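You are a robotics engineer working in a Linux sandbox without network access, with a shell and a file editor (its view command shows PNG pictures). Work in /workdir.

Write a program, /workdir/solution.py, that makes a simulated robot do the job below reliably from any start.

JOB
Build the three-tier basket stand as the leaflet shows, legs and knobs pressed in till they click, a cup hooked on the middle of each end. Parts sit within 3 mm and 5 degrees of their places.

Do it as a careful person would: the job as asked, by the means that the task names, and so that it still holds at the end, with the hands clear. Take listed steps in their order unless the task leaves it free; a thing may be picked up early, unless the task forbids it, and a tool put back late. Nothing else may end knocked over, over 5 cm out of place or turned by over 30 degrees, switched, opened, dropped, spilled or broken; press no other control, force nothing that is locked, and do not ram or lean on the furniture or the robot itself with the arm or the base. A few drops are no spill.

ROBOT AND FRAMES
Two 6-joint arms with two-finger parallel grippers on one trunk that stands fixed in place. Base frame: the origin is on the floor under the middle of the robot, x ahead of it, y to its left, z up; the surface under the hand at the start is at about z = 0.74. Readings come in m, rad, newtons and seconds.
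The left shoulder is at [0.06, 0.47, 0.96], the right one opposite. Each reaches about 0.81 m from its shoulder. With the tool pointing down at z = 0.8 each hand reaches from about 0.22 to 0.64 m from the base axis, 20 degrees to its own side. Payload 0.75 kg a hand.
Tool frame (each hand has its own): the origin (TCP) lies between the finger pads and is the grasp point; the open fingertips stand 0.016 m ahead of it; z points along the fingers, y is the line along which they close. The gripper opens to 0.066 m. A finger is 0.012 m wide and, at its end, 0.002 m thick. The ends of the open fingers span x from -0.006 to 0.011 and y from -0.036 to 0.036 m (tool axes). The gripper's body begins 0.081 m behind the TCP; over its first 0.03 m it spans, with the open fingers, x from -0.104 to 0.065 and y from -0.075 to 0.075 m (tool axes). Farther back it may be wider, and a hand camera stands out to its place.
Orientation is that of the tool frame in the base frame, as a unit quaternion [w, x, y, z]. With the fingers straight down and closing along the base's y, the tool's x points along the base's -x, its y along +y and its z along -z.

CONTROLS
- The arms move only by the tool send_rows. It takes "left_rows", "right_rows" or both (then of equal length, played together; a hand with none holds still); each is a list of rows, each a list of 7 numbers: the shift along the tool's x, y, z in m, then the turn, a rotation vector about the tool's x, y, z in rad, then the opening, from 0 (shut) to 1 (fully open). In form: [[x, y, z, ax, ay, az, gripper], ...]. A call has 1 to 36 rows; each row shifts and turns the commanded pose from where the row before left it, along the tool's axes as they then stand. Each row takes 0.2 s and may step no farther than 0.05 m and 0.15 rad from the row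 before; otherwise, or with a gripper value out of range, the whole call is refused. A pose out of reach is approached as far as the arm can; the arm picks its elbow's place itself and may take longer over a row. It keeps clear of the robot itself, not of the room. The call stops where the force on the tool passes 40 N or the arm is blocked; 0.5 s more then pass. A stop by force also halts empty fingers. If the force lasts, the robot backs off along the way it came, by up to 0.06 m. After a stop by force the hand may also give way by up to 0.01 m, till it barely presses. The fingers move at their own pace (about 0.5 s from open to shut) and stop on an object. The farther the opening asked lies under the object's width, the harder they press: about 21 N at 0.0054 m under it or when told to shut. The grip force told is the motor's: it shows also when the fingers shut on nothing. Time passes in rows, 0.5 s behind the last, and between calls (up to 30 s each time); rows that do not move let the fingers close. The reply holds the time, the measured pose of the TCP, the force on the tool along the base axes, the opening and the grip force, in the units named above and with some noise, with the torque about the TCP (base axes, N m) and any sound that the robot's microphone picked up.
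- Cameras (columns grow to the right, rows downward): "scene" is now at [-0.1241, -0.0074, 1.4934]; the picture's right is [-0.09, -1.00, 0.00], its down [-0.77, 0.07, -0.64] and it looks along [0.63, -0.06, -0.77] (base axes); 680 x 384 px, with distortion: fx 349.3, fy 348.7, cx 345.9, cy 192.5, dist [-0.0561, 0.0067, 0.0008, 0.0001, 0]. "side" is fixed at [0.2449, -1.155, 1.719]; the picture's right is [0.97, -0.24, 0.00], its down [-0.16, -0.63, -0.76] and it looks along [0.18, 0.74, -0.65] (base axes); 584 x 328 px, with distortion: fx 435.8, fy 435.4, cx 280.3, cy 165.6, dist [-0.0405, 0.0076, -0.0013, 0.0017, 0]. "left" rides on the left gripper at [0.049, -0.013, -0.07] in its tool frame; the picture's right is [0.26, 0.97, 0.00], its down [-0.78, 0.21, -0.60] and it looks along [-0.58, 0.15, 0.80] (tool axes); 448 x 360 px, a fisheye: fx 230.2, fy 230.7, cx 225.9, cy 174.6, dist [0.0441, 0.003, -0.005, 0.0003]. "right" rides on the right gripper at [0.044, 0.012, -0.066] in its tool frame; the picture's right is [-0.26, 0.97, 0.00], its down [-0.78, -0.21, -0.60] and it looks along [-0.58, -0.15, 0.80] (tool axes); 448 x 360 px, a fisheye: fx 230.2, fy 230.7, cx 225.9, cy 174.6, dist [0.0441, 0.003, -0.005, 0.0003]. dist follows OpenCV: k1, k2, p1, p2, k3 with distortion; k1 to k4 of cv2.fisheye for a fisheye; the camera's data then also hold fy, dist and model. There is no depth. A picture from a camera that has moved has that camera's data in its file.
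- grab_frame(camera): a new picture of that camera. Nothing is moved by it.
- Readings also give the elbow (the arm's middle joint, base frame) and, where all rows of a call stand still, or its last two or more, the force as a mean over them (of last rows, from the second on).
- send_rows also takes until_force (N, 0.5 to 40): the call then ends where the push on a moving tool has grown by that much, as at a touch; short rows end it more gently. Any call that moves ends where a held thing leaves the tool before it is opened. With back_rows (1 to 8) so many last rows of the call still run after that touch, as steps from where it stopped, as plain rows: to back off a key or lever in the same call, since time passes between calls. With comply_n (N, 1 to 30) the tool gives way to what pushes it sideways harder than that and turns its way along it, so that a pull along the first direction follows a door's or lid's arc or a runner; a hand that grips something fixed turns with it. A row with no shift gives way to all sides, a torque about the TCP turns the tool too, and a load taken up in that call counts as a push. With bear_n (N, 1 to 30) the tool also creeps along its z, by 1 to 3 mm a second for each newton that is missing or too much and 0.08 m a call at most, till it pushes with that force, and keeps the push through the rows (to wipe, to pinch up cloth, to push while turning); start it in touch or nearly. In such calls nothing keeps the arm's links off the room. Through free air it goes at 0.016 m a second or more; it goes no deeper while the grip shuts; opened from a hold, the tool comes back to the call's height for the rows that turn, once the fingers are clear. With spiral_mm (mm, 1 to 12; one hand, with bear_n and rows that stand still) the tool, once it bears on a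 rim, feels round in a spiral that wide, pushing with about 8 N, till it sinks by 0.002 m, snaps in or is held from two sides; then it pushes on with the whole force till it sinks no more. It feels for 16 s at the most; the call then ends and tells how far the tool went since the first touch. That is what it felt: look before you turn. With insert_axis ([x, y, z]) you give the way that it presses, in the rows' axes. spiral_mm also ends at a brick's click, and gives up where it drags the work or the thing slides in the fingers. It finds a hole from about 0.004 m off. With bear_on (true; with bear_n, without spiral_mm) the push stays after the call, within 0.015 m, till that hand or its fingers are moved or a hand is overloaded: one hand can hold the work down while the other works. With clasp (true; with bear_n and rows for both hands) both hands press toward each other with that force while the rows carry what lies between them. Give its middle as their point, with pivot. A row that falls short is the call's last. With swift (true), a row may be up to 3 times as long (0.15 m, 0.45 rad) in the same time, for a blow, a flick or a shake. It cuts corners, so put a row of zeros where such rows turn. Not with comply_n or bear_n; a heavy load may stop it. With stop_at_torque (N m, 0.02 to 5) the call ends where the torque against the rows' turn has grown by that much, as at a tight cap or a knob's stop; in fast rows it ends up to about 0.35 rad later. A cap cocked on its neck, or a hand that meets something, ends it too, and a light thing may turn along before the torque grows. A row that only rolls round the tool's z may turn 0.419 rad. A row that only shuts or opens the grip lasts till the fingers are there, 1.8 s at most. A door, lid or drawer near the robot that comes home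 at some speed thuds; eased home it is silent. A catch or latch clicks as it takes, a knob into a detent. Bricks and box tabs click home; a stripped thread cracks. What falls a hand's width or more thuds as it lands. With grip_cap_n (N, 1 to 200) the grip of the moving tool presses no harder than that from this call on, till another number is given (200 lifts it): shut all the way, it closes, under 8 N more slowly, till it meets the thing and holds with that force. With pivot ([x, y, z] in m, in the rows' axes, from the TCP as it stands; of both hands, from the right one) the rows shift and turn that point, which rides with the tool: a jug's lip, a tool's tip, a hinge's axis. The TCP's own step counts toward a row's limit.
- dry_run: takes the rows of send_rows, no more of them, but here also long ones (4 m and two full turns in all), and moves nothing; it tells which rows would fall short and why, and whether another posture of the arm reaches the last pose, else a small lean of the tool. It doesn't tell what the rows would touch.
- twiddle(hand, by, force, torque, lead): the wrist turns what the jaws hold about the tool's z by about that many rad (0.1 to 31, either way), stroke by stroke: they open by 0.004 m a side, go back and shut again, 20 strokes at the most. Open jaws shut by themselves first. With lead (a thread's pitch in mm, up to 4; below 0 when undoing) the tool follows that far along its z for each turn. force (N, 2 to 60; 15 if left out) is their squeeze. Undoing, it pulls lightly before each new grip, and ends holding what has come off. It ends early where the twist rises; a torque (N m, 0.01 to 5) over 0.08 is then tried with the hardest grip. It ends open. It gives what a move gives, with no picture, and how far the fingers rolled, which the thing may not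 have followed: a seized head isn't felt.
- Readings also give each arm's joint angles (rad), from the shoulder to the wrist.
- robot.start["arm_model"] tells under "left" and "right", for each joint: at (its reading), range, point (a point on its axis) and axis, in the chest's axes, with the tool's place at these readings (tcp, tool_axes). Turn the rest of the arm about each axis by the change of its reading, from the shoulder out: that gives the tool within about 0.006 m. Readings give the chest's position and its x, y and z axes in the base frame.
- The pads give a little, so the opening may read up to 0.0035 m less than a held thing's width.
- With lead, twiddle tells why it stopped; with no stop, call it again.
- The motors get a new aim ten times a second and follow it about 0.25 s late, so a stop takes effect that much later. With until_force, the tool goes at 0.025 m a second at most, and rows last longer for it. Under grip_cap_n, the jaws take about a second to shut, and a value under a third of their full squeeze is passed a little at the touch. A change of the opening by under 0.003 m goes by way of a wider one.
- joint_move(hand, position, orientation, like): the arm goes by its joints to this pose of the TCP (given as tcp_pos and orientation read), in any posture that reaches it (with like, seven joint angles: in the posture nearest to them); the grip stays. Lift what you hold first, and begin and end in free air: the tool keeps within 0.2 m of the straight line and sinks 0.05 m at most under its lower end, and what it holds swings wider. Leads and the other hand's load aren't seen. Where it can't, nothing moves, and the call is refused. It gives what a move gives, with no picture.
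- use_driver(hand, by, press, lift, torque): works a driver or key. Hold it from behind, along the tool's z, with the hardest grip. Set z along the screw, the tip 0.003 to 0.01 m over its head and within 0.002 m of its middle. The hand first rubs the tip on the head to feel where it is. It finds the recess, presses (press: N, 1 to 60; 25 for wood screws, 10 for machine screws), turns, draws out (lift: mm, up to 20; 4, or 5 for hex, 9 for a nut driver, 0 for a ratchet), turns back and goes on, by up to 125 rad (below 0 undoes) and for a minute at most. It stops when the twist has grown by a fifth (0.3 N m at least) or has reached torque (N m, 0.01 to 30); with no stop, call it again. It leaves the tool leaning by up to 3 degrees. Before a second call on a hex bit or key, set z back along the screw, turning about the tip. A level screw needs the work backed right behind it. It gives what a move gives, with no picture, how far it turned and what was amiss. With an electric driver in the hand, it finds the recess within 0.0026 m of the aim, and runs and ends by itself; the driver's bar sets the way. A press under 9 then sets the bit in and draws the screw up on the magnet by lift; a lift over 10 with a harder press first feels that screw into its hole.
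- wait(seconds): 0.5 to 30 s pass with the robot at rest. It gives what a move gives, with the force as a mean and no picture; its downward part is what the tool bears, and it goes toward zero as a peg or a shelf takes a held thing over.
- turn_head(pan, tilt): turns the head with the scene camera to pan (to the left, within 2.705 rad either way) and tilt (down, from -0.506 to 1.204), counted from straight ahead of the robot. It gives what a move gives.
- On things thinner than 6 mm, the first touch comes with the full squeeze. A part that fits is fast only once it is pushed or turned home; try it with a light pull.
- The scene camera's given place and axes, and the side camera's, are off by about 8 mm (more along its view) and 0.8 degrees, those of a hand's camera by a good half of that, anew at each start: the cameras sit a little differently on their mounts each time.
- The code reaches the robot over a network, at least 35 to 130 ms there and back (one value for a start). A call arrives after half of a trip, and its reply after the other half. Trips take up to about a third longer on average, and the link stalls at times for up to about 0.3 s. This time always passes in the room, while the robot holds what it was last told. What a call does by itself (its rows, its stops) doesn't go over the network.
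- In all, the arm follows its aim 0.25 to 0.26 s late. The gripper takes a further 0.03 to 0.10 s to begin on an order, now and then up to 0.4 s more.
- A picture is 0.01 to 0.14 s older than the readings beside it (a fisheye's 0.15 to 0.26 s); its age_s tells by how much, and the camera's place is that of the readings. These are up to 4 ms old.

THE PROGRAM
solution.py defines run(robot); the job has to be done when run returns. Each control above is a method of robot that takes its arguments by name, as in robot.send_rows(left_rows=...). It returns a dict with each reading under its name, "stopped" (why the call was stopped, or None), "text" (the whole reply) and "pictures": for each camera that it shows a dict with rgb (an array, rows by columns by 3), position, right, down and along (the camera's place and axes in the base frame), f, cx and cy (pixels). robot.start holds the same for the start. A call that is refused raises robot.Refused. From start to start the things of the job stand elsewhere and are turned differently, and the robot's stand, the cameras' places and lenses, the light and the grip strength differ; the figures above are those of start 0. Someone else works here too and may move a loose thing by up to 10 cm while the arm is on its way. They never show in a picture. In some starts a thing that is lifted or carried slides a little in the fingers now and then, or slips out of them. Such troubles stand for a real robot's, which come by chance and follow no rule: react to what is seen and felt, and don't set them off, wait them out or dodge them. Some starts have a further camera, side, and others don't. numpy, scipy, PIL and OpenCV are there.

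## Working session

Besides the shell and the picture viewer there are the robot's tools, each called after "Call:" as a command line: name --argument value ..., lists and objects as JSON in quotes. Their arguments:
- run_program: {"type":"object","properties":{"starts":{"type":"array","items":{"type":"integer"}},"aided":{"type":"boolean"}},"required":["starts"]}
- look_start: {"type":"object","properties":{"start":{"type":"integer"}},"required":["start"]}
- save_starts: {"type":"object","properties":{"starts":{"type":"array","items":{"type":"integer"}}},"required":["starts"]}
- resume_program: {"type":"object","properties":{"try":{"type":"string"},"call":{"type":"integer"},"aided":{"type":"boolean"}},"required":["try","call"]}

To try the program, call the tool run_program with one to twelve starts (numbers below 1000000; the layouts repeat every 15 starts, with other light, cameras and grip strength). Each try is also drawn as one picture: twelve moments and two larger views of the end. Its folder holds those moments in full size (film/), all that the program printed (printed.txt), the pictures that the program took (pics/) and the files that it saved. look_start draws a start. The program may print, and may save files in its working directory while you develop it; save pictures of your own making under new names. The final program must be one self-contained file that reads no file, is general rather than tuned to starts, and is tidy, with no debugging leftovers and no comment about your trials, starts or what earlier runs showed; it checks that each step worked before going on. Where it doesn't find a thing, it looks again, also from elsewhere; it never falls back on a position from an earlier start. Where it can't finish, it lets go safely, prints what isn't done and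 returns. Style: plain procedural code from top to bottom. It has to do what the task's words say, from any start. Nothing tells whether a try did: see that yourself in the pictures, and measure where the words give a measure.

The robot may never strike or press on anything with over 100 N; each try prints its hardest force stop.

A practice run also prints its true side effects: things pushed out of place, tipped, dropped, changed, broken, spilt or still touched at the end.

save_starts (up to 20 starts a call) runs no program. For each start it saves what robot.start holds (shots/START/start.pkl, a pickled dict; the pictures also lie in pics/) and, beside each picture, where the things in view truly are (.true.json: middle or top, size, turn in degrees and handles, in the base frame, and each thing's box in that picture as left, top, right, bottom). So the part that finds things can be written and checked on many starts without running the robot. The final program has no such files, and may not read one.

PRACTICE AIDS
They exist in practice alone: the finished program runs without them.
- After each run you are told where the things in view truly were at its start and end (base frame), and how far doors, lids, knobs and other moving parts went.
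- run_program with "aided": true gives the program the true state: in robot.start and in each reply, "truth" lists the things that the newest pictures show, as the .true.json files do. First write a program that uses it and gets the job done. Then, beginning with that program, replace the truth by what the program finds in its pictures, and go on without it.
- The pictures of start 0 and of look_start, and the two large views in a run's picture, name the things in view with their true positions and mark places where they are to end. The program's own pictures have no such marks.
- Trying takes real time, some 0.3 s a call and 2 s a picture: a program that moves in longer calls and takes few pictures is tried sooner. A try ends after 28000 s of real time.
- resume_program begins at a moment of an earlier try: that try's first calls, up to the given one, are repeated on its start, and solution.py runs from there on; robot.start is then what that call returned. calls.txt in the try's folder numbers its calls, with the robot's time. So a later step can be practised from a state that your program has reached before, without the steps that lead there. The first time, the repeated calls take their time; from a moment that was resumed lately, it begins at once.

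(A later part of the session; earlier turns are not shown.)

View /workdir/tmp/a.png

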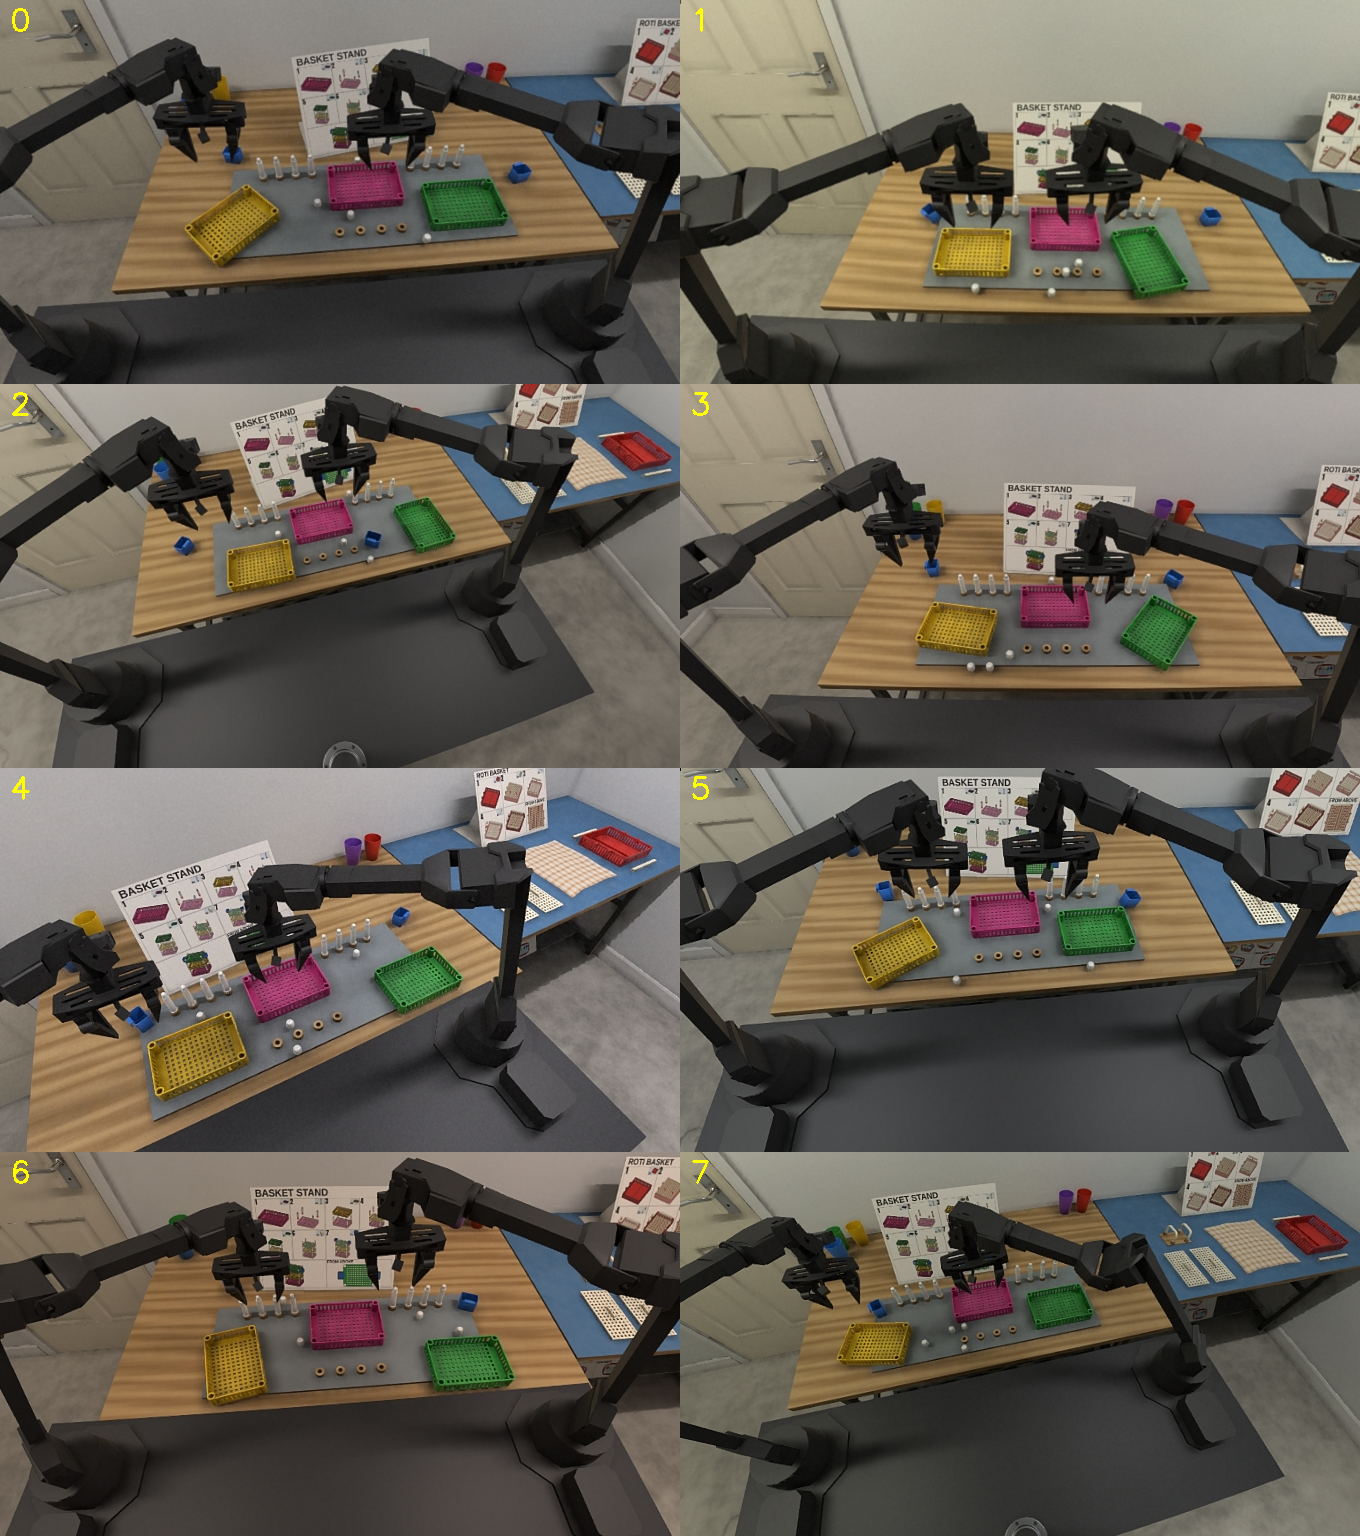

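View /workdir/tmp/b.png

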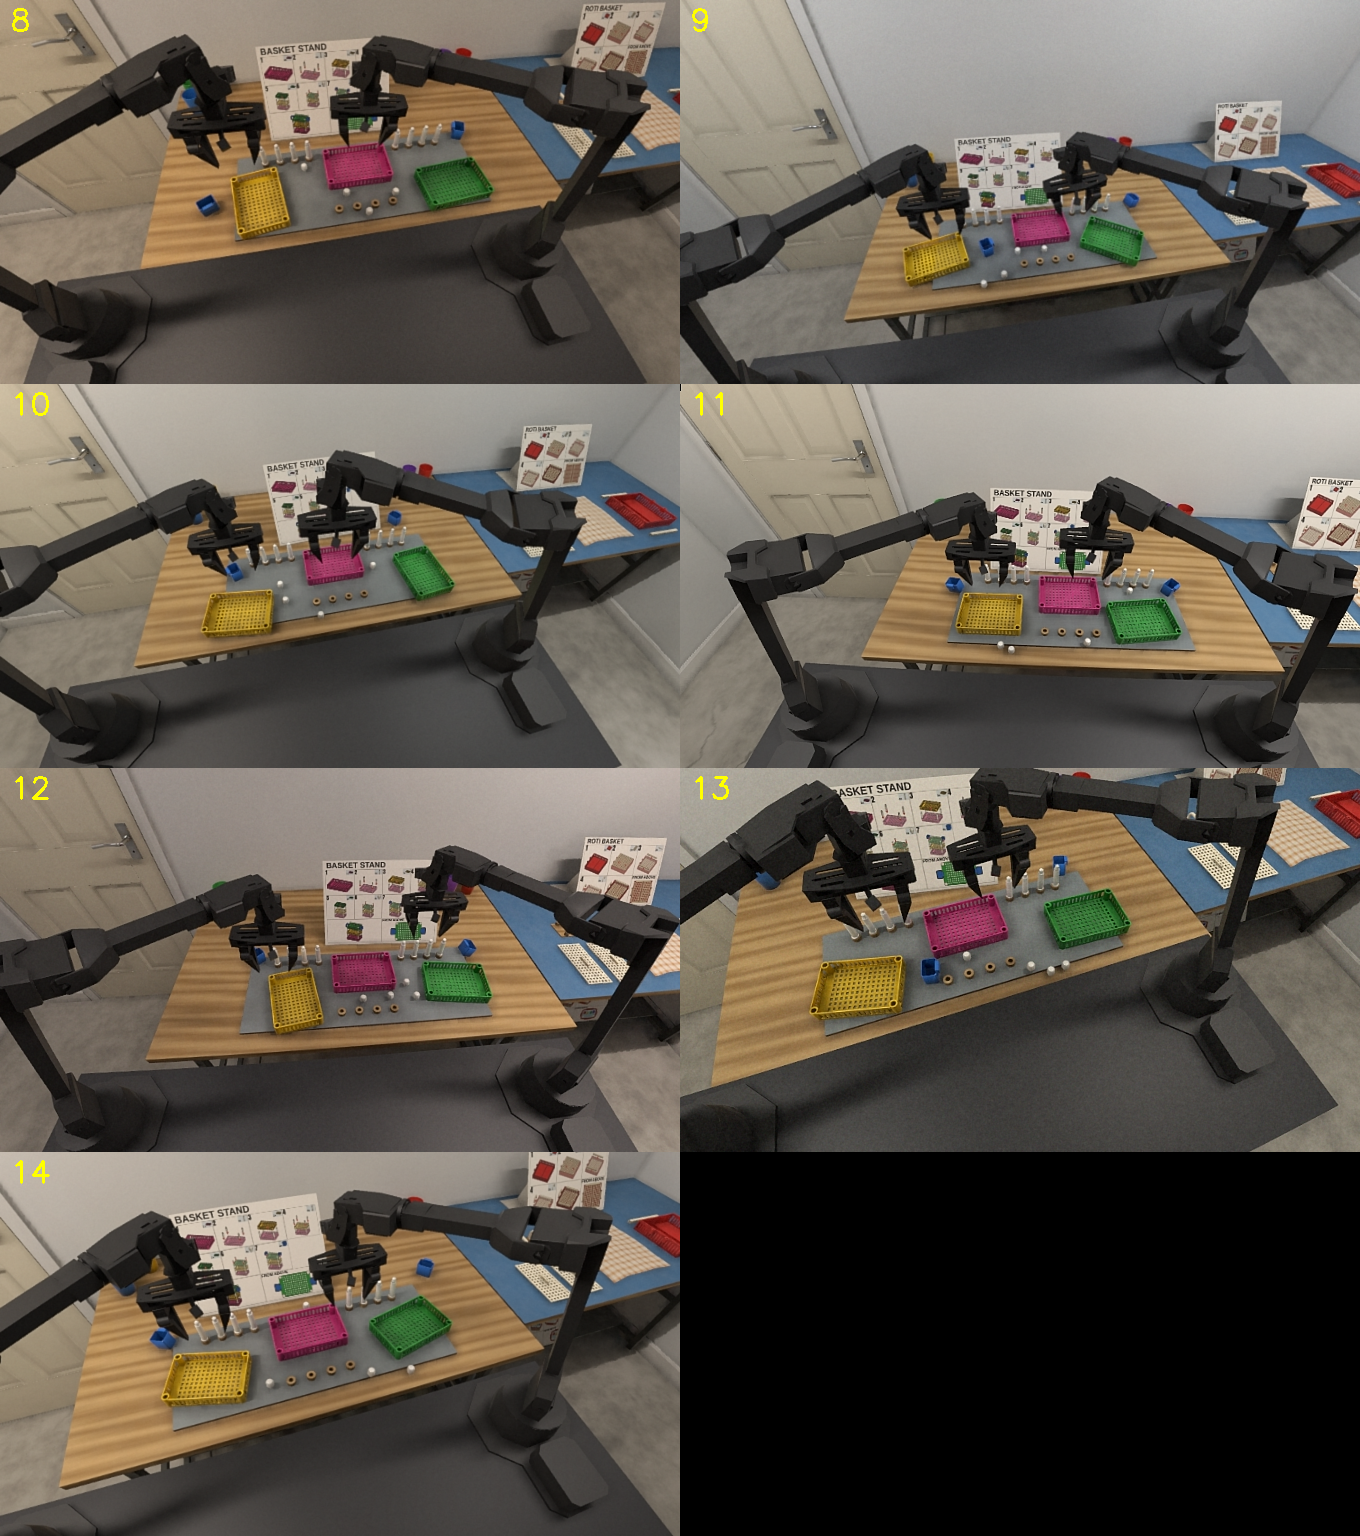

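```bash
cd /workdir; cat > solution.py <<'E'
import os, sys, pickle, time
import numpy as np
from scipy.spatial.transform import Rotation as Rot
def pose(r,h):
    q=r[h+'_orientation']; return np.array(r[h+'_tcp_pos'],float), Rot.from_quat([q[1],q[2],q[3],q[0]]).as_matrix()
DOWN=np.diag([-1.,1,-1])
def ori(yaw=0,pitch=0):
    return Rot.from_euler('z',yaw,degrees=True).as_matrix()@Rot.from_euler('y',pitch,degrees=True).as_matrix()@DOWN
def run(robot):
    print(os.getcwd(), os.listdir('.'), [m for m in dir(robot) if not m.startswith('_')])
    r=robot.start
    print({k:v for k,v in r.items() if k not in('pictures','text','arm_model')})
    cmd={h:pose(r,h) for h in('left','right')}
    def go(h,p,R,g=1):
        p0,R0=cmd[h]; p=np.array(p,float)
        rv=Rot.from_matrix(R0.T@R).as_rotvec()
        n=int(max(2,np.ceil(np.linalg.norm(p-p0)/0.025),np.ceil(np.linalg.norm(rv)/0.1)))
        rows=[];Rc=R0
        for i in range(n):
            rows.append([*(Rc.T@(p-p0)/n),*(rv/n),g]); Rc=Rc@Rot.from_rotvec(rv/n).as_matrix()
        t0=time.time()
        r=robot.send_rows(**{h+'_rows':rows})
        cmd[h]=(p,R)
        pm,Rm=pose(r,h)
        print(h,'to',p,'err',np.round((pm-p)*1000,1),np.round(np.degrees(Rot.from_matrix(Rm@R.T).as_rotvec()),2),r['stopped'],list(r['pictures']),r[h+'_force'],'t',r['t'],round(time.time()-t0,2))
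        return r
    r=go('left',[0.35,0.35,1.05],ori())
    print(r['text']); print(r.keys())
    go('right',[0.35,-0.45,1.05],ori())
    f=robot.grab_frame(camera='scene'); print(f['text'], f.keys())
    robot.turn_head(pan=-0.1,tilt=0.7)
    robot.grab_frame(camera='scene')
    go('right',[0.55,-0.14,0.95],ori(0,-15)); robot.grab_frame(camera='right')
    go('right',[0.60,-0.14,0.92],ori(0,-15)); robot.grab_frame(camera='right')
    go('right',[0.50,-0.11,0.86],ori(0,0)); robot.grab_frame(camera='right')
    go('right',[0.44,-0.11,0.82],ori(0,0)); robot.grab_frame(camera='right')
    go('right',[0.45,-0.30,0.90],ori(0,0))
    go('right',[0.52,-0.30,0.83],ori(0,-20)); robot.grab_frame(camera='right')
    go('right',[0.45,-0.30,0.90],ori(0,0))
    go('right',[0.47,-0.568,0.90],ori(0,0))
    go('right',[0.47,-0.568,0.81],ori(0,0)); robot.grab_frame(camera='right')
    go('right',[0.47,-0.568,0.90],ori(0,0))
    go('right',[0.30,-0.243,0.90],ori(0,0))
    go('right',[0.29,-0.243,0.79],ori(0,0)); robot.grab_frame(camera='right')
    r=go('right',[0.30,-0.243,0.90],ori(0,0))
    print(r.get('truth'))
E
```

```text
(no output)
```

Call:
run_program --starts '[0]' --aided true

```text
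start 0: the program ran to its end; ended at 31 s after 25 calls; force stops 0; side effects: none; picture: runs/002_start0/film.png
truly, at the start (base frame, m): yellow tier basket middle [0.403, 0.241, 0.766], turned -47.0 degrees; green tier basket middle [0.41, -0.365, 0.766], turned -90.0 degrees; hook-on cup middle [0.508, -0.568, 0.762], turned -168.0 degrees; hook-on cup middle [0.662, 0.276, 0.762], turned -15.0 degrees; push-in leg middle [0.565, 0.035, 0.793], turned -90.0 degrees; push-in leg middle [0.565, 0.082, 0.793], turned -90.0 degrees; push-in leg middle [0.565, 0.129, 0.793], turned -90.0 degrees; push-in leg middle [0.565, 0.176, 0.793], turned -90.0 degrees; push-in leg middle [0.565, -0.255, 0.793], turned -90.0 degrees; push-in leg middle [0.565, -0.302, 0.793], turned -90.0 degrees; push-in leg middle [0.565, -0.349, 0.793], turned -90.0 degrees; push-in leg middle [0.565, -0.396, 0.793], turned -90.0 degrees; corner knob middle [0.597, -0.101, 0.764], turned -159.0 degrees; corner knob middle [0.311, -0.243, 0.764], turned -24.0 degrees; corner knob middle [0.448, 0.022, 0.764], turned -152.0 degrees; corner knob middle [0.401, -0.062, 0.764], turned 9.0 degrees
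truly, at the end (base frame, m): yellow tier basket middle [0.403, 0.241, 0.766], turned -47.0 degrees; green tier basket middle [0.41, -0.365, 0.766], turned -90.0 degrees; hook-on cup middle [0.508, -0.568, 0.762], turned -168.0 degrees; hook-on cup middle [0.662, 0.276, 0.762], turned -15.0 degrees; push-in leg middle [0.565, 0.035, 0.793], turned -90.0 degrees; push-in leg middle [0.565, 0.082, 0.793], turned -90.0 degrees; push-in leg middle [0.565, 0.129, 0.793], turned -90.0 degrees; push-in leg middle [0.565, 0.176, 0.793], turned -90.0 degrees; push-in leg middle [0.565, -0.255, 0.793], turned -90.0 degrees; push-in leg middle [0.565, -0.302, 0.793], turned -90.0 degrees; push-in leg middle [0.565, -0.349, 0.793], turned -90.0 degrees; push-in leg middle [0.565, -0.396, 0.793], turned -90.0 degrees; corner knob middle [0.597, -0.101, 0.764], turned -159.0 degrees; corner knob middle [0.311, -0.243, 0.764], turned -24.0 degrees; corner knob middle [0.448, 0.022, 0.764], turned -152.0 degrees; corner knob middle [0.401, -0.062, 0.764], turned 9.0 degrees
 0.29  -0.243  0.79 ] err [-1.7  3.1  8.4] [ 1.15 -0.69 -0.11] None [] [0.4, 0.5, 0.4] t 29.7 0.55
right to [ 0.3   -0.243  0.9  ] err [-10.4  -0.8  -3. ] [ 0.    0.46 -0.11] None [] [0.0, -0.2, -1.9] t 31.3 0.59
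[{'name': 'yellow tier basket', 'centre': [0.403, 0.241, 0.766], 'size': [0.201, 0.141, 0.035], 'yaw': -47.0, 'tilt': 0, 'foot_top_z': [0.749, 0.784]}, {'name': 'green tier basket', 'centre': [0.41, -0.365, 0.766], 'size': [0.201, 0.141, 0.035], 'yaw': -90.0, 'tilt': 0, 'foot_top_z': [0.749, 0.784]}, {'name': 'hook-on cup', 'centre': [0.508, -0.568, 0.762], 'size': [0.043, 0.05, 0.045], 'yaw': -168.0, 'tilt': 0, 'foot_top_z': [0.74, 0.785]}, {'name': 'hook-on cup', 'centre': [0.662, 0.276, 0.762], 'size': [0.043, 0.05, 0.045], 'yaw': -15.0, 'tilt': 0, 'foot_top_z': [0.74, 0.785]}, {'name': 'push-in leg', 'centre': [0.565, 0.035, 0.793], 'size': [0.02, 0.02, 0.086], 'yaw': -90.0, 'tilt': 0, 'foot_top_z': [0.75, 0.836]}, {'name': 'push-in leg', 'centre': [0.565, 0.082, 0.793], 'size': [0.02, 0.02, 0.086], 'yaw': -90.0, 'tilt': 0, 'foot_top_z': [0.75, 0.836]}, {'name': 'push-in leg', 'centre': [0.565, 0.129, 0.793], 'size': [0.02, 0.02, 0.086], 'yaw': -90.0, 'tilt': 0, 'foot_top_z': [0.75, 0.836]}, {'name': 'push-in leg', 'centre': [0.565, 0.176, 0.793], 'size': [0.02, 0.02, 0.086], 'yaw': -90.0, 'tilt': 0, 'foot_top_z': [0.75, 0.836]}, {'name': 'push-in leg', 'centre': [0.565, -0.255, 0.793], 'size': [0.02, 0.02, 0.086], 'yaw': -90.0, 'tilt': 0, 'foot_top_z': [0.75, 0.836]}, {'name': 'push-in leg', 'centre': [0.565, -0.302, 0.793], 'size': [0.02, 0.02, 0.086], 'yaw': -90.0, 'tilt': 0, 'foot_top_z': [0.75, 0.836]}, {'name': 'push-in leg', 'centre': [0.565, -0.349, 0.793], 'size': [0.02, 0.02, 0.086], 'yaw': -90.0, 'tilt': 0, 'foot_top_z': [0.75, 0.836]}, {'name': 'push-in leg', 'centre': [0.565, -0.396, 0.793], 'size': [0.02, 0.02, 0.086], 'yaw': -90.0, 'tilt': 0, 'foot_top_z': [0.75, 0.836]}, {'name': 'corner knob', 'centre': [0.597, -0.101, 0.764], 'size': [0.02, 0.02, 0.03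], 'yaw': -159.0, 'tilt': 0, 'foot_top_z': [0.749, 0.779]}, {'name': 'corner knob', 'centre': [0.311, -0.243, 0.764], 'size': [0.02, 0.02, 0.03], 'yaw': -24.0, 'tilt': 0, 'foot_top_z': [0.749, 0.779]}, {'name': 'corner knob', 'centre': [0.448, 0.022, 0.764], 'size': [0.02, 0.02, 0.03], 'yaw': -152.0, 'tilt': 0, 'foot_top_z': [0.749, 0.779]}, {'name': 'corner knob', 'centre': [0.401, -0.062, 0.764], 'size': [0.02, 0.02, 0.03], 'yaw': 9.0, 'tilt': 0, 'foot_top_z': [0.749, 0.779]}]
```

```bash
cd /workdir; ls runs/002_start0 runs/002_start0/pics runs/002_start0/film; cut -c1-330 runs/002_start0/printed.txt | grep -v "^\[{" | head -70; cut -c1-200 runs/002_start0/calls.txt | head -8
```

```text
runs/002_start0:
calls.txt
film
film.png
pics
printed.txt
solution.py

runs/002_start0/film:
00_0s.png
01_5s.png
02_5s.png
03_6s.png
04_13s.png
05_13s.png
06_19s.png
07_19s.png
08_25s.png
09_30s.png
10_30s.png
11_31s.png

runs/002_start0/pics:
000_left.json
000_left.png
000_right.json
000_right.png
000_scene.json
000_scene.png
000_side.json
000_side.png
003_scene.json
003_scene.png
005_scene.json
005_scene.png
007_right.json
007_right.png
009_right.json
009_right.png
012_right.json
012_right.png
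014_right.json
014_right.png
017_right.json
017_right.png
022_right.json
022_right.png
028_right.json
028_right.png
/workdir/runs/002_start0 ['.link', 'solution.py', 'printed.txt', 'pics'] ['Refused', 'start']
{'stopped': None, 't': 0.0, 'left_tcp_pos': [0.3653, 0.2041, 1.0439], 'left_orientation': [-0.007, 0.001, 1.0, 0.007], 'left_force': [0.1, -0.1, -0.3], 'left_torque': [-0.02, 0.02, 0.0], 'left_opening': 0.066, 'left_grip_force': 0.0, 'left_joint angles': [0.717, 0.169, 0.0, 1.41, 0.0, 1.583, 0.714], 'left_elbow': [0.1421, 0.3981
left to [0.35 0.35 1.05] err [ 0.7 -2.2 -1.3] [-0.34  0.34  0.11] None [] [3.0, -1.1, 1.4] t 1.8 0.71
t: 1.8
left_tcp_pos: [0.3507, 0.3478, 1.0487]
left_orientation: [-0.003, -0.001, 1.0, -0.003]
left_force: [3.0, -1.1, 1.4]
left_torque: [0.01, 0.02, 0.06]
left_opening: 0.066
left_grip_force: 0.0
left_joint angles: [0.394, -0.141, 0.0, 1.77, 0.007, 1.518, 0.396]
left_elbow: [0.075, 0.4639, 1.2649]
right_tcp_pos: [0.3292, -0.1272, 1.0293]
right_orientation: [-0.006, -0.003, 1.0, -0.009]
right_force: [0.0, 1.1, 1.6]
right_torque: [-0.01, 0.04, 0.01]
right_opening: 0.066
right_grip_force: 0.1
right_joint angles: [0.906, 0.279, 0.0, 1.302, 0.0, 1.581, 0.899]
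right_elbow: [0.1462, -0.36, 1.232]
left joints allow a turn about the tool's z of: [3.316, -2.618]
chest position: [0.0001, 0.0001, 0.9601]
chest axes: [[1.0, 0.0, 0.0], [0.0, 1.0, 0.0], [0.0, 0.0, 1.0]]
head pan, tilt: [-0.089, 0.88]
dict_keys(['stopped', 'text', 't', 'left_tcp_pos', 'left_orientation', 'left_force', 'left_torque', 'left_opening', 'left_grip_force', 'left_joint angles', 'left_elbow', 'right_tcp_pos', 'right_orientation', 'right_force', 'right_torque', 'right_opening', 'right_grip_force', 'right_joint angles', 'right_elbow', "left joints allo
right to [ 0.35 -0.45  1.05] err [ 0.3 -0.2 -3.3] [ 0.69  0.57 -0.23] None [] [2.4, -0.2, 0.0] t 4.9 1.17
taken dict_keys(['stopped', 'text', 'taken', 'truth', 'pictures'])
right to [ 0.55 -0.14  0.95] err [ 0.7 -1.  -1.2] [0.23 0.75 0.03] None [] [-5.6, -3.9, -1.1] t 9.9 1.37
right to [ 0.6  -0.14  0.92] err [-8.   0.8 -3.3] [-0.18  1.11 -0.37] None [] [-1.6, 0.2, 1.1] t 11.1 0.46
right to [ 0.5  -0.11  0.86] err [-4.8 -0.7 -9.4] [-0.46  0.92  0.23] None [] [5.5, 4.5, -0.1] t 12.7 0.62
right to [ 0.44 -0.11  0.82] err [-5.1 -1.  -8. ] [-0.46  0.69  0.23] None [] [5.3, 3.2, -1.8] t 13.9 0.47
right to [ 0.45 -0.3   0.9 ] err [-7.7  0.9 -3.8] [ 0.46  0.46 -0.11] None [] [3.6, 2.2, -1.5] t 16.3 0.89
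right to [ 0.52 -0.3   0.83] err [-4.8  4.   7.8] [ 0.77 -0.04  0.25] None [] [-0.3, 0.3, 1.0] t 17.7 0.54
right to [ 0.45 -0.3   0.9 ] err [-7.6  0.1 -5.3] [ 0.23  1.15 -0.23] None [] [0.2, -0.2, -0.8] t 19.1 0.52
right to [ 0.47  -0.568  0.9  ] err [-7.8  3.8 -4.3] [ 1.49  0.23 -0.23] None [] [-3.1, 0.9, 0.1] t 21.8 1.2
right to [ 0.47  -0.568  0.81 ] err [-3.9  4.   4.1] [ 1.38 -0.46 -0.46] None [] [0.6, -0.6, 2.1] t 23.2 0.49
right to [ 0.47  -0.568  0.9  ] err [ -9.    5.6 -12.4] [ 1.95  1.26 -0.11] None [] [0.9, 0.1, -1.3] t 24.6 0.49
right to [ 0.3   -0.243  0.9  ] err [-5.8 -2.9  2.5] [ 0.69 -0.11  0.11] None [] [-1.5, -2.5, 0.0] t 28.1 1.5
right to [ 0.29  -0.243  0.79 ] err [-1.7  3.1  8.4] [ 1.15 -0.69 -0.11] None [] [0.4, 0.5, 0.4] t 29.7 0.55
right to [ 0.3   -0.243  0.9  ] err [-10.4  -0.8  -3. ] [ 0.    0.46 -0.11] None [] [0.0, -0.2, -1.9] t 31.3 0.59
1 1.8 s send_rows
2 4.9 s send_rows
3 5.0 s grab_frame
4 6.1 s turn_head
5 6.2 s grab_frame
6 9.9 s send_rows
7 10.0 s grab_frame
8 11.1 s send_rows
```

View /workdir/runs/002_start0/film.png

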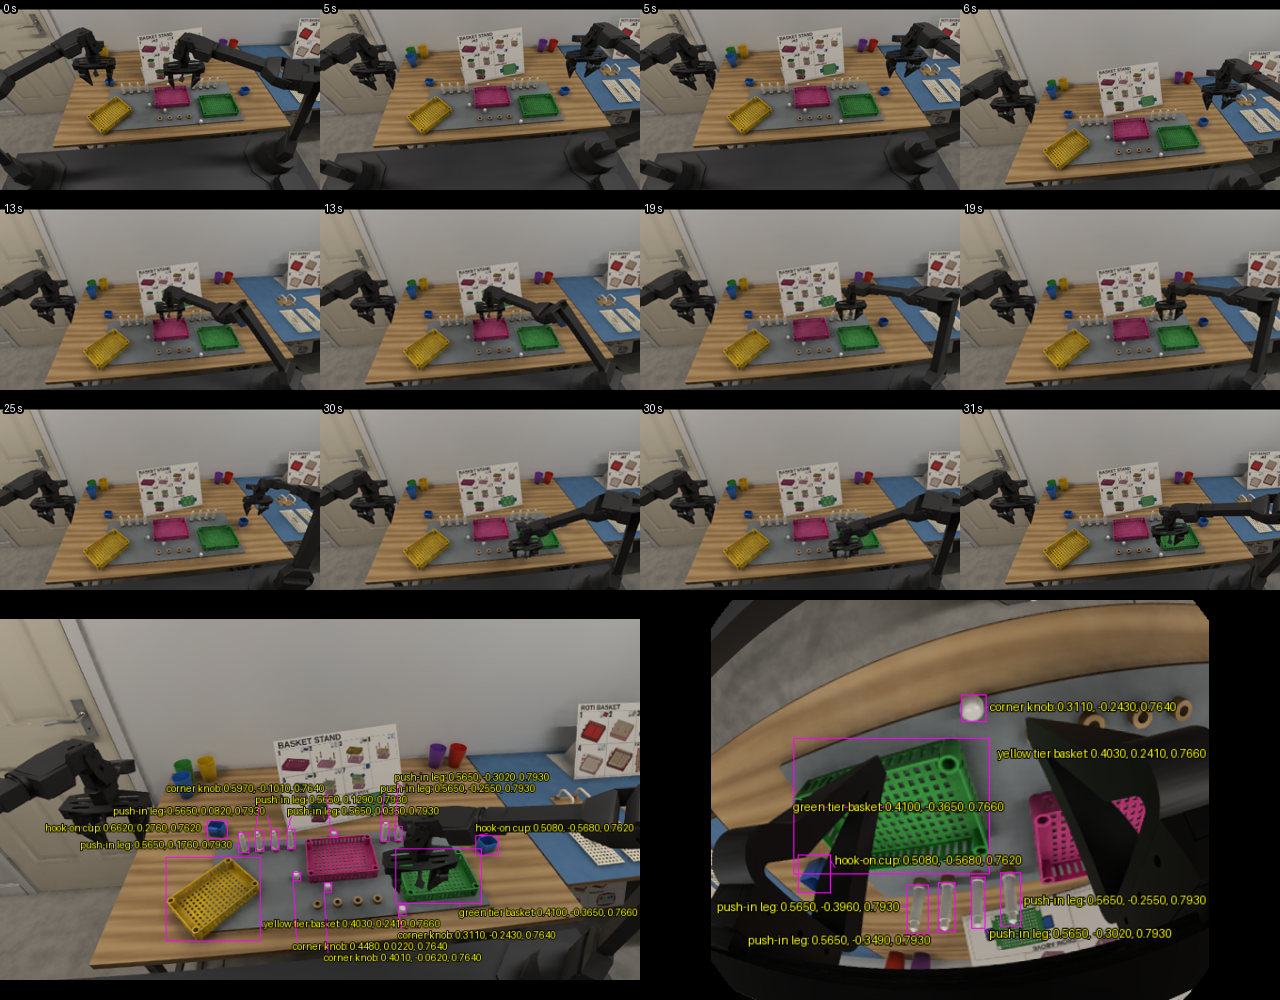

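```bash
cd /workdir; cat > mont.py <<'E'
import sys, cv2, numpy as np
# mont.py out cols scale files...
out,cols,sc=sys.argv[1],int(sys.argv[2]),float(sys.argv[3])
ims=[]
for f in sys.argv[4:]:
    crop=None
    if '@' in f: f,c=f.split('@'); crop=list(map(int,c.split(',')))
    im=cv2.imread(f)
    if crop: im=im[crop[1]:crop[3],crop[0]:crop[2]]
    im=cv2.resize(im,None,fx=sc,fy=sc,interpolation=cv2.INTER_CUBIC if sc>=1 else cv2.INTER_AREA)
    cv2.putText(im,f.split('/')[-1][:-4],(3,14),0,0.5,(0,255,255),1)
    ims.append(im)
H=max(i.shape[0] for i in ims);W=max(i.shape[1] for i in ims)
ims=[cv2.copyMakeBorder(i,0,H-i.shape[0],0,W-i.shape[1],0) for i in ims]
while len(ims)%cols: ims.append(ims[0]*0)
cv2.imwrite(out,np.vstack([np.hstack(ims[i:i+cols]) for i in range(0,len(ims),cols)]))
E
P=runs/002_start0/pics; python3 mont.py tmp/a.png 2 1.7 $P/009_right.png $P/014_right.png $P/017_right.png $P/022_right.png $P/028_right.png $P/012_right.png;  python3 mont.py tmp/b.png 1 6 $P/003_scene.png@285,35,450,165
```

```text
(no output)
```

View /workdir/tmp/a.png

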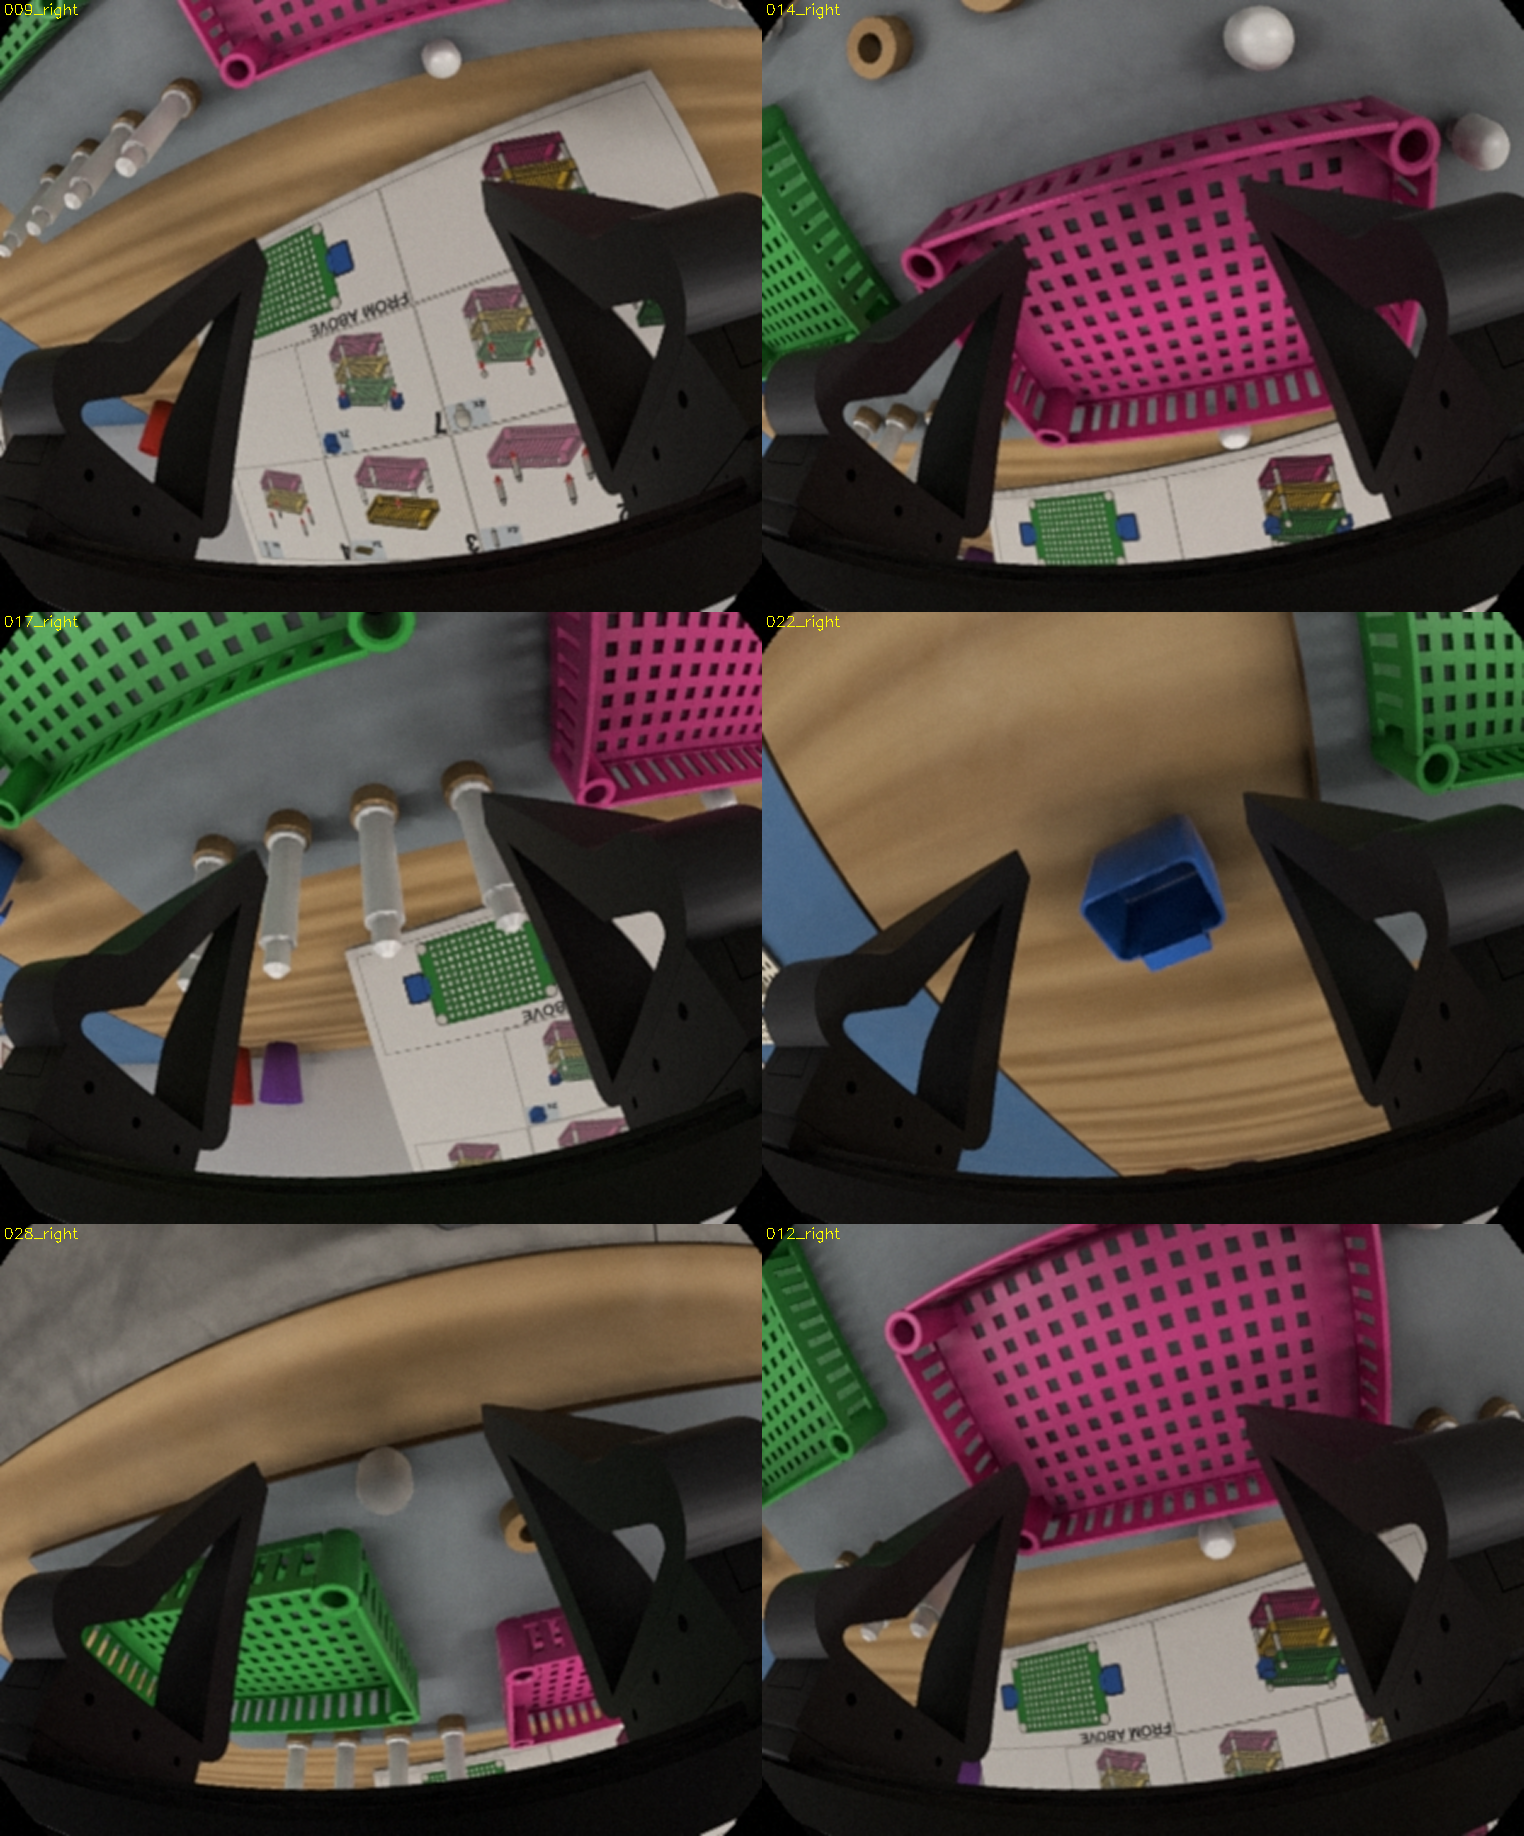

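View /workdir/tmp/b.png

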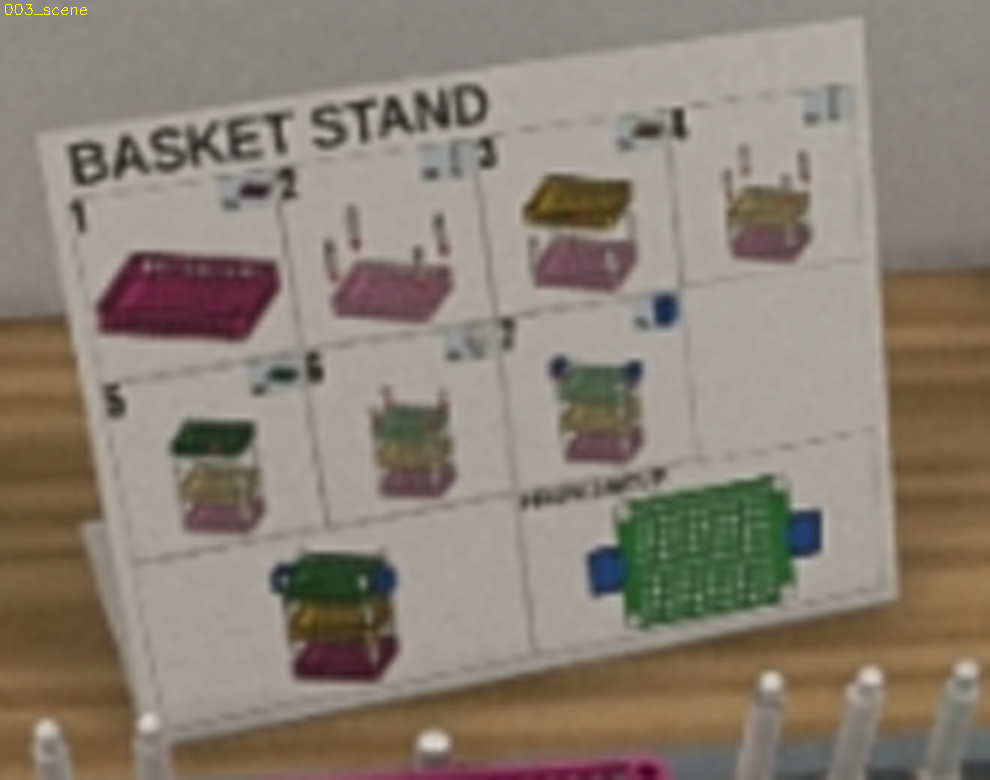

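```bash
cd /workdir
cat > kin.py <<'E'
import numpy as np, cv2
from scipy.spatial.transform import Rotation as Rot
def rot(v): return cv2.Rodrigues(np.asarray(v,float))[0]
def rvec(R): return Rot.from_matrix(R).as_rotvec()
def T(R=np.eye(3),p=(0,0,0)):
    M=np.eye(4); M[:3,:3]=R; M[:3,3]=p; return M
def inv(M): return T(M[:3,:3].T,-M[:3,:3].T@M[:3,3])
def app(M,P): return np.asarray(P)@M[:3,:3].T+M[:3,3]
def pose(r,h):
    q=r[h+'_orientation']; return T(Rot.from_quat([q[1],q[2],q[3],q[0]]).as_matrix(),r[h+'_tcp_pos'])
DOWN=np.diag([-1.,1,-1])
def ori(yaw=0,tilt=0,roll=0):
    return rot([0,0,np.radians(yaw)])@rot([0,-np.radians(tilt),0])@DOWN@rot([0,0,np.radians(roll)])
def campose(c):
    R=np.array([c['right'],c['down'],c['along']],float).T
    u,_,vt=np.linalg.svd(R); return T(u@vt,c['position'])
def project(c,P):
    P=np.asarray(P,float); x,y,z=P[...,0],P[...,1],P[...,2]; k=c['dist']
    if c['model']=='fisheye':
        r=np.hypot(x,y)+1e-12; t=np.arctan2(r,z); t2=t*t
        s=t*(1+t2*(k[0]+t2*(k[1]+t2*(k[2]+t2*k[3]))))/r; u,v=x*s,y*s
    else:
        a,b=x/z,y/z; r2=a*a+b*b; s=1+r2*(k[0]+r2*(k[1]+r2*k[4]))
        u=a*s+2*k[2]*a*b+k[3]*(r2+2*a*a); v=b*s+k[2]*(r2+2*b*b)+2*k[3]*a*b
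    return np.stack([c['f']*u+c['cx'],c['fy']*v+c['cy']],-1)
def rays(c,uv):
    uv=np.asarray(uv,float); u=(uv[...,0]-c['cx'])/c['f']; v=(uv[...,1]-c['cy'])/c['fy']; k=c['dist']
    if c['model']=='fisheye':
        d=np.hypot(u,v)+1e-12; t=d.copy()
        for _ in range(12):
            t2=t*t; t=d/(1+t2*(k[0]+t2*(k[1]+t2*(k[2]+t2*k[3]))))
        return np.stack([u/d*np.sin(t),v/d*np.sin(t),np.cos(t)],-1)
    a,b=u,v
    for _ in range(12):
        r2=a*a+b*b; s=1+r2*(k[0]+r2*(k[1]+r2*k[4]))
        a,b=(u-2*k[2]*a*b-k[3]*(r2+2*a*a))/s,(v-k[2]*(r2+2*b*b)-2*k[3]*a*b)/s
    D=np.stack([a,b,np.ones_like(a)],-1); return D/np.linalg.norm(D,axis=-1,keepdims=True)
E
cat > solution.py <<'E'
import sys, pickle, time
sys.path.insert(0,'/workdir')
from kin import *
def run(robot):
    r=robot.start
    h='right'
    def step(d,n=1,g=1,**k):
        nonlocal r
        R=pose(r,h)[:3,:3]; p0=pose(r,h)[:3,3]
        r=robot.send_rows(**{h+'_rows':[[*(R.T@np.array(d,float)/n),0,0,0,g]]*n},**k)
        M=pose(r,h)
        print('cmd',np.round(np.array(d)*1000,1),'moved',np.round((M[:3,3]-p0)*1000,1),'at',np.round(M[:3,3]*1000,1),np.round(np.degrees(rvec(M[:3,:3]@DOWN.T)),2),r[h+'_force'],r['t'],r[h+'_joint angles'])
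    step([0.12,0,-0.12],8)
    for i in range(4): step([0,0,0])
    r=robot.wait(seconds=2); print(r[h+'_tcp_pos'])
    for ax in range(3):
        for sg in (1,-1):
            for i in range(5):
                d=np.zeros(3); d[ax]=sg*0.001; step(d)
    for ax in range(3):
        for sg in (1,-1):
            d=np.zeros(3); d[ax]=sg*0.02; step(d,4); step([0,0,0],3)
E
```

```text
(no output)
```

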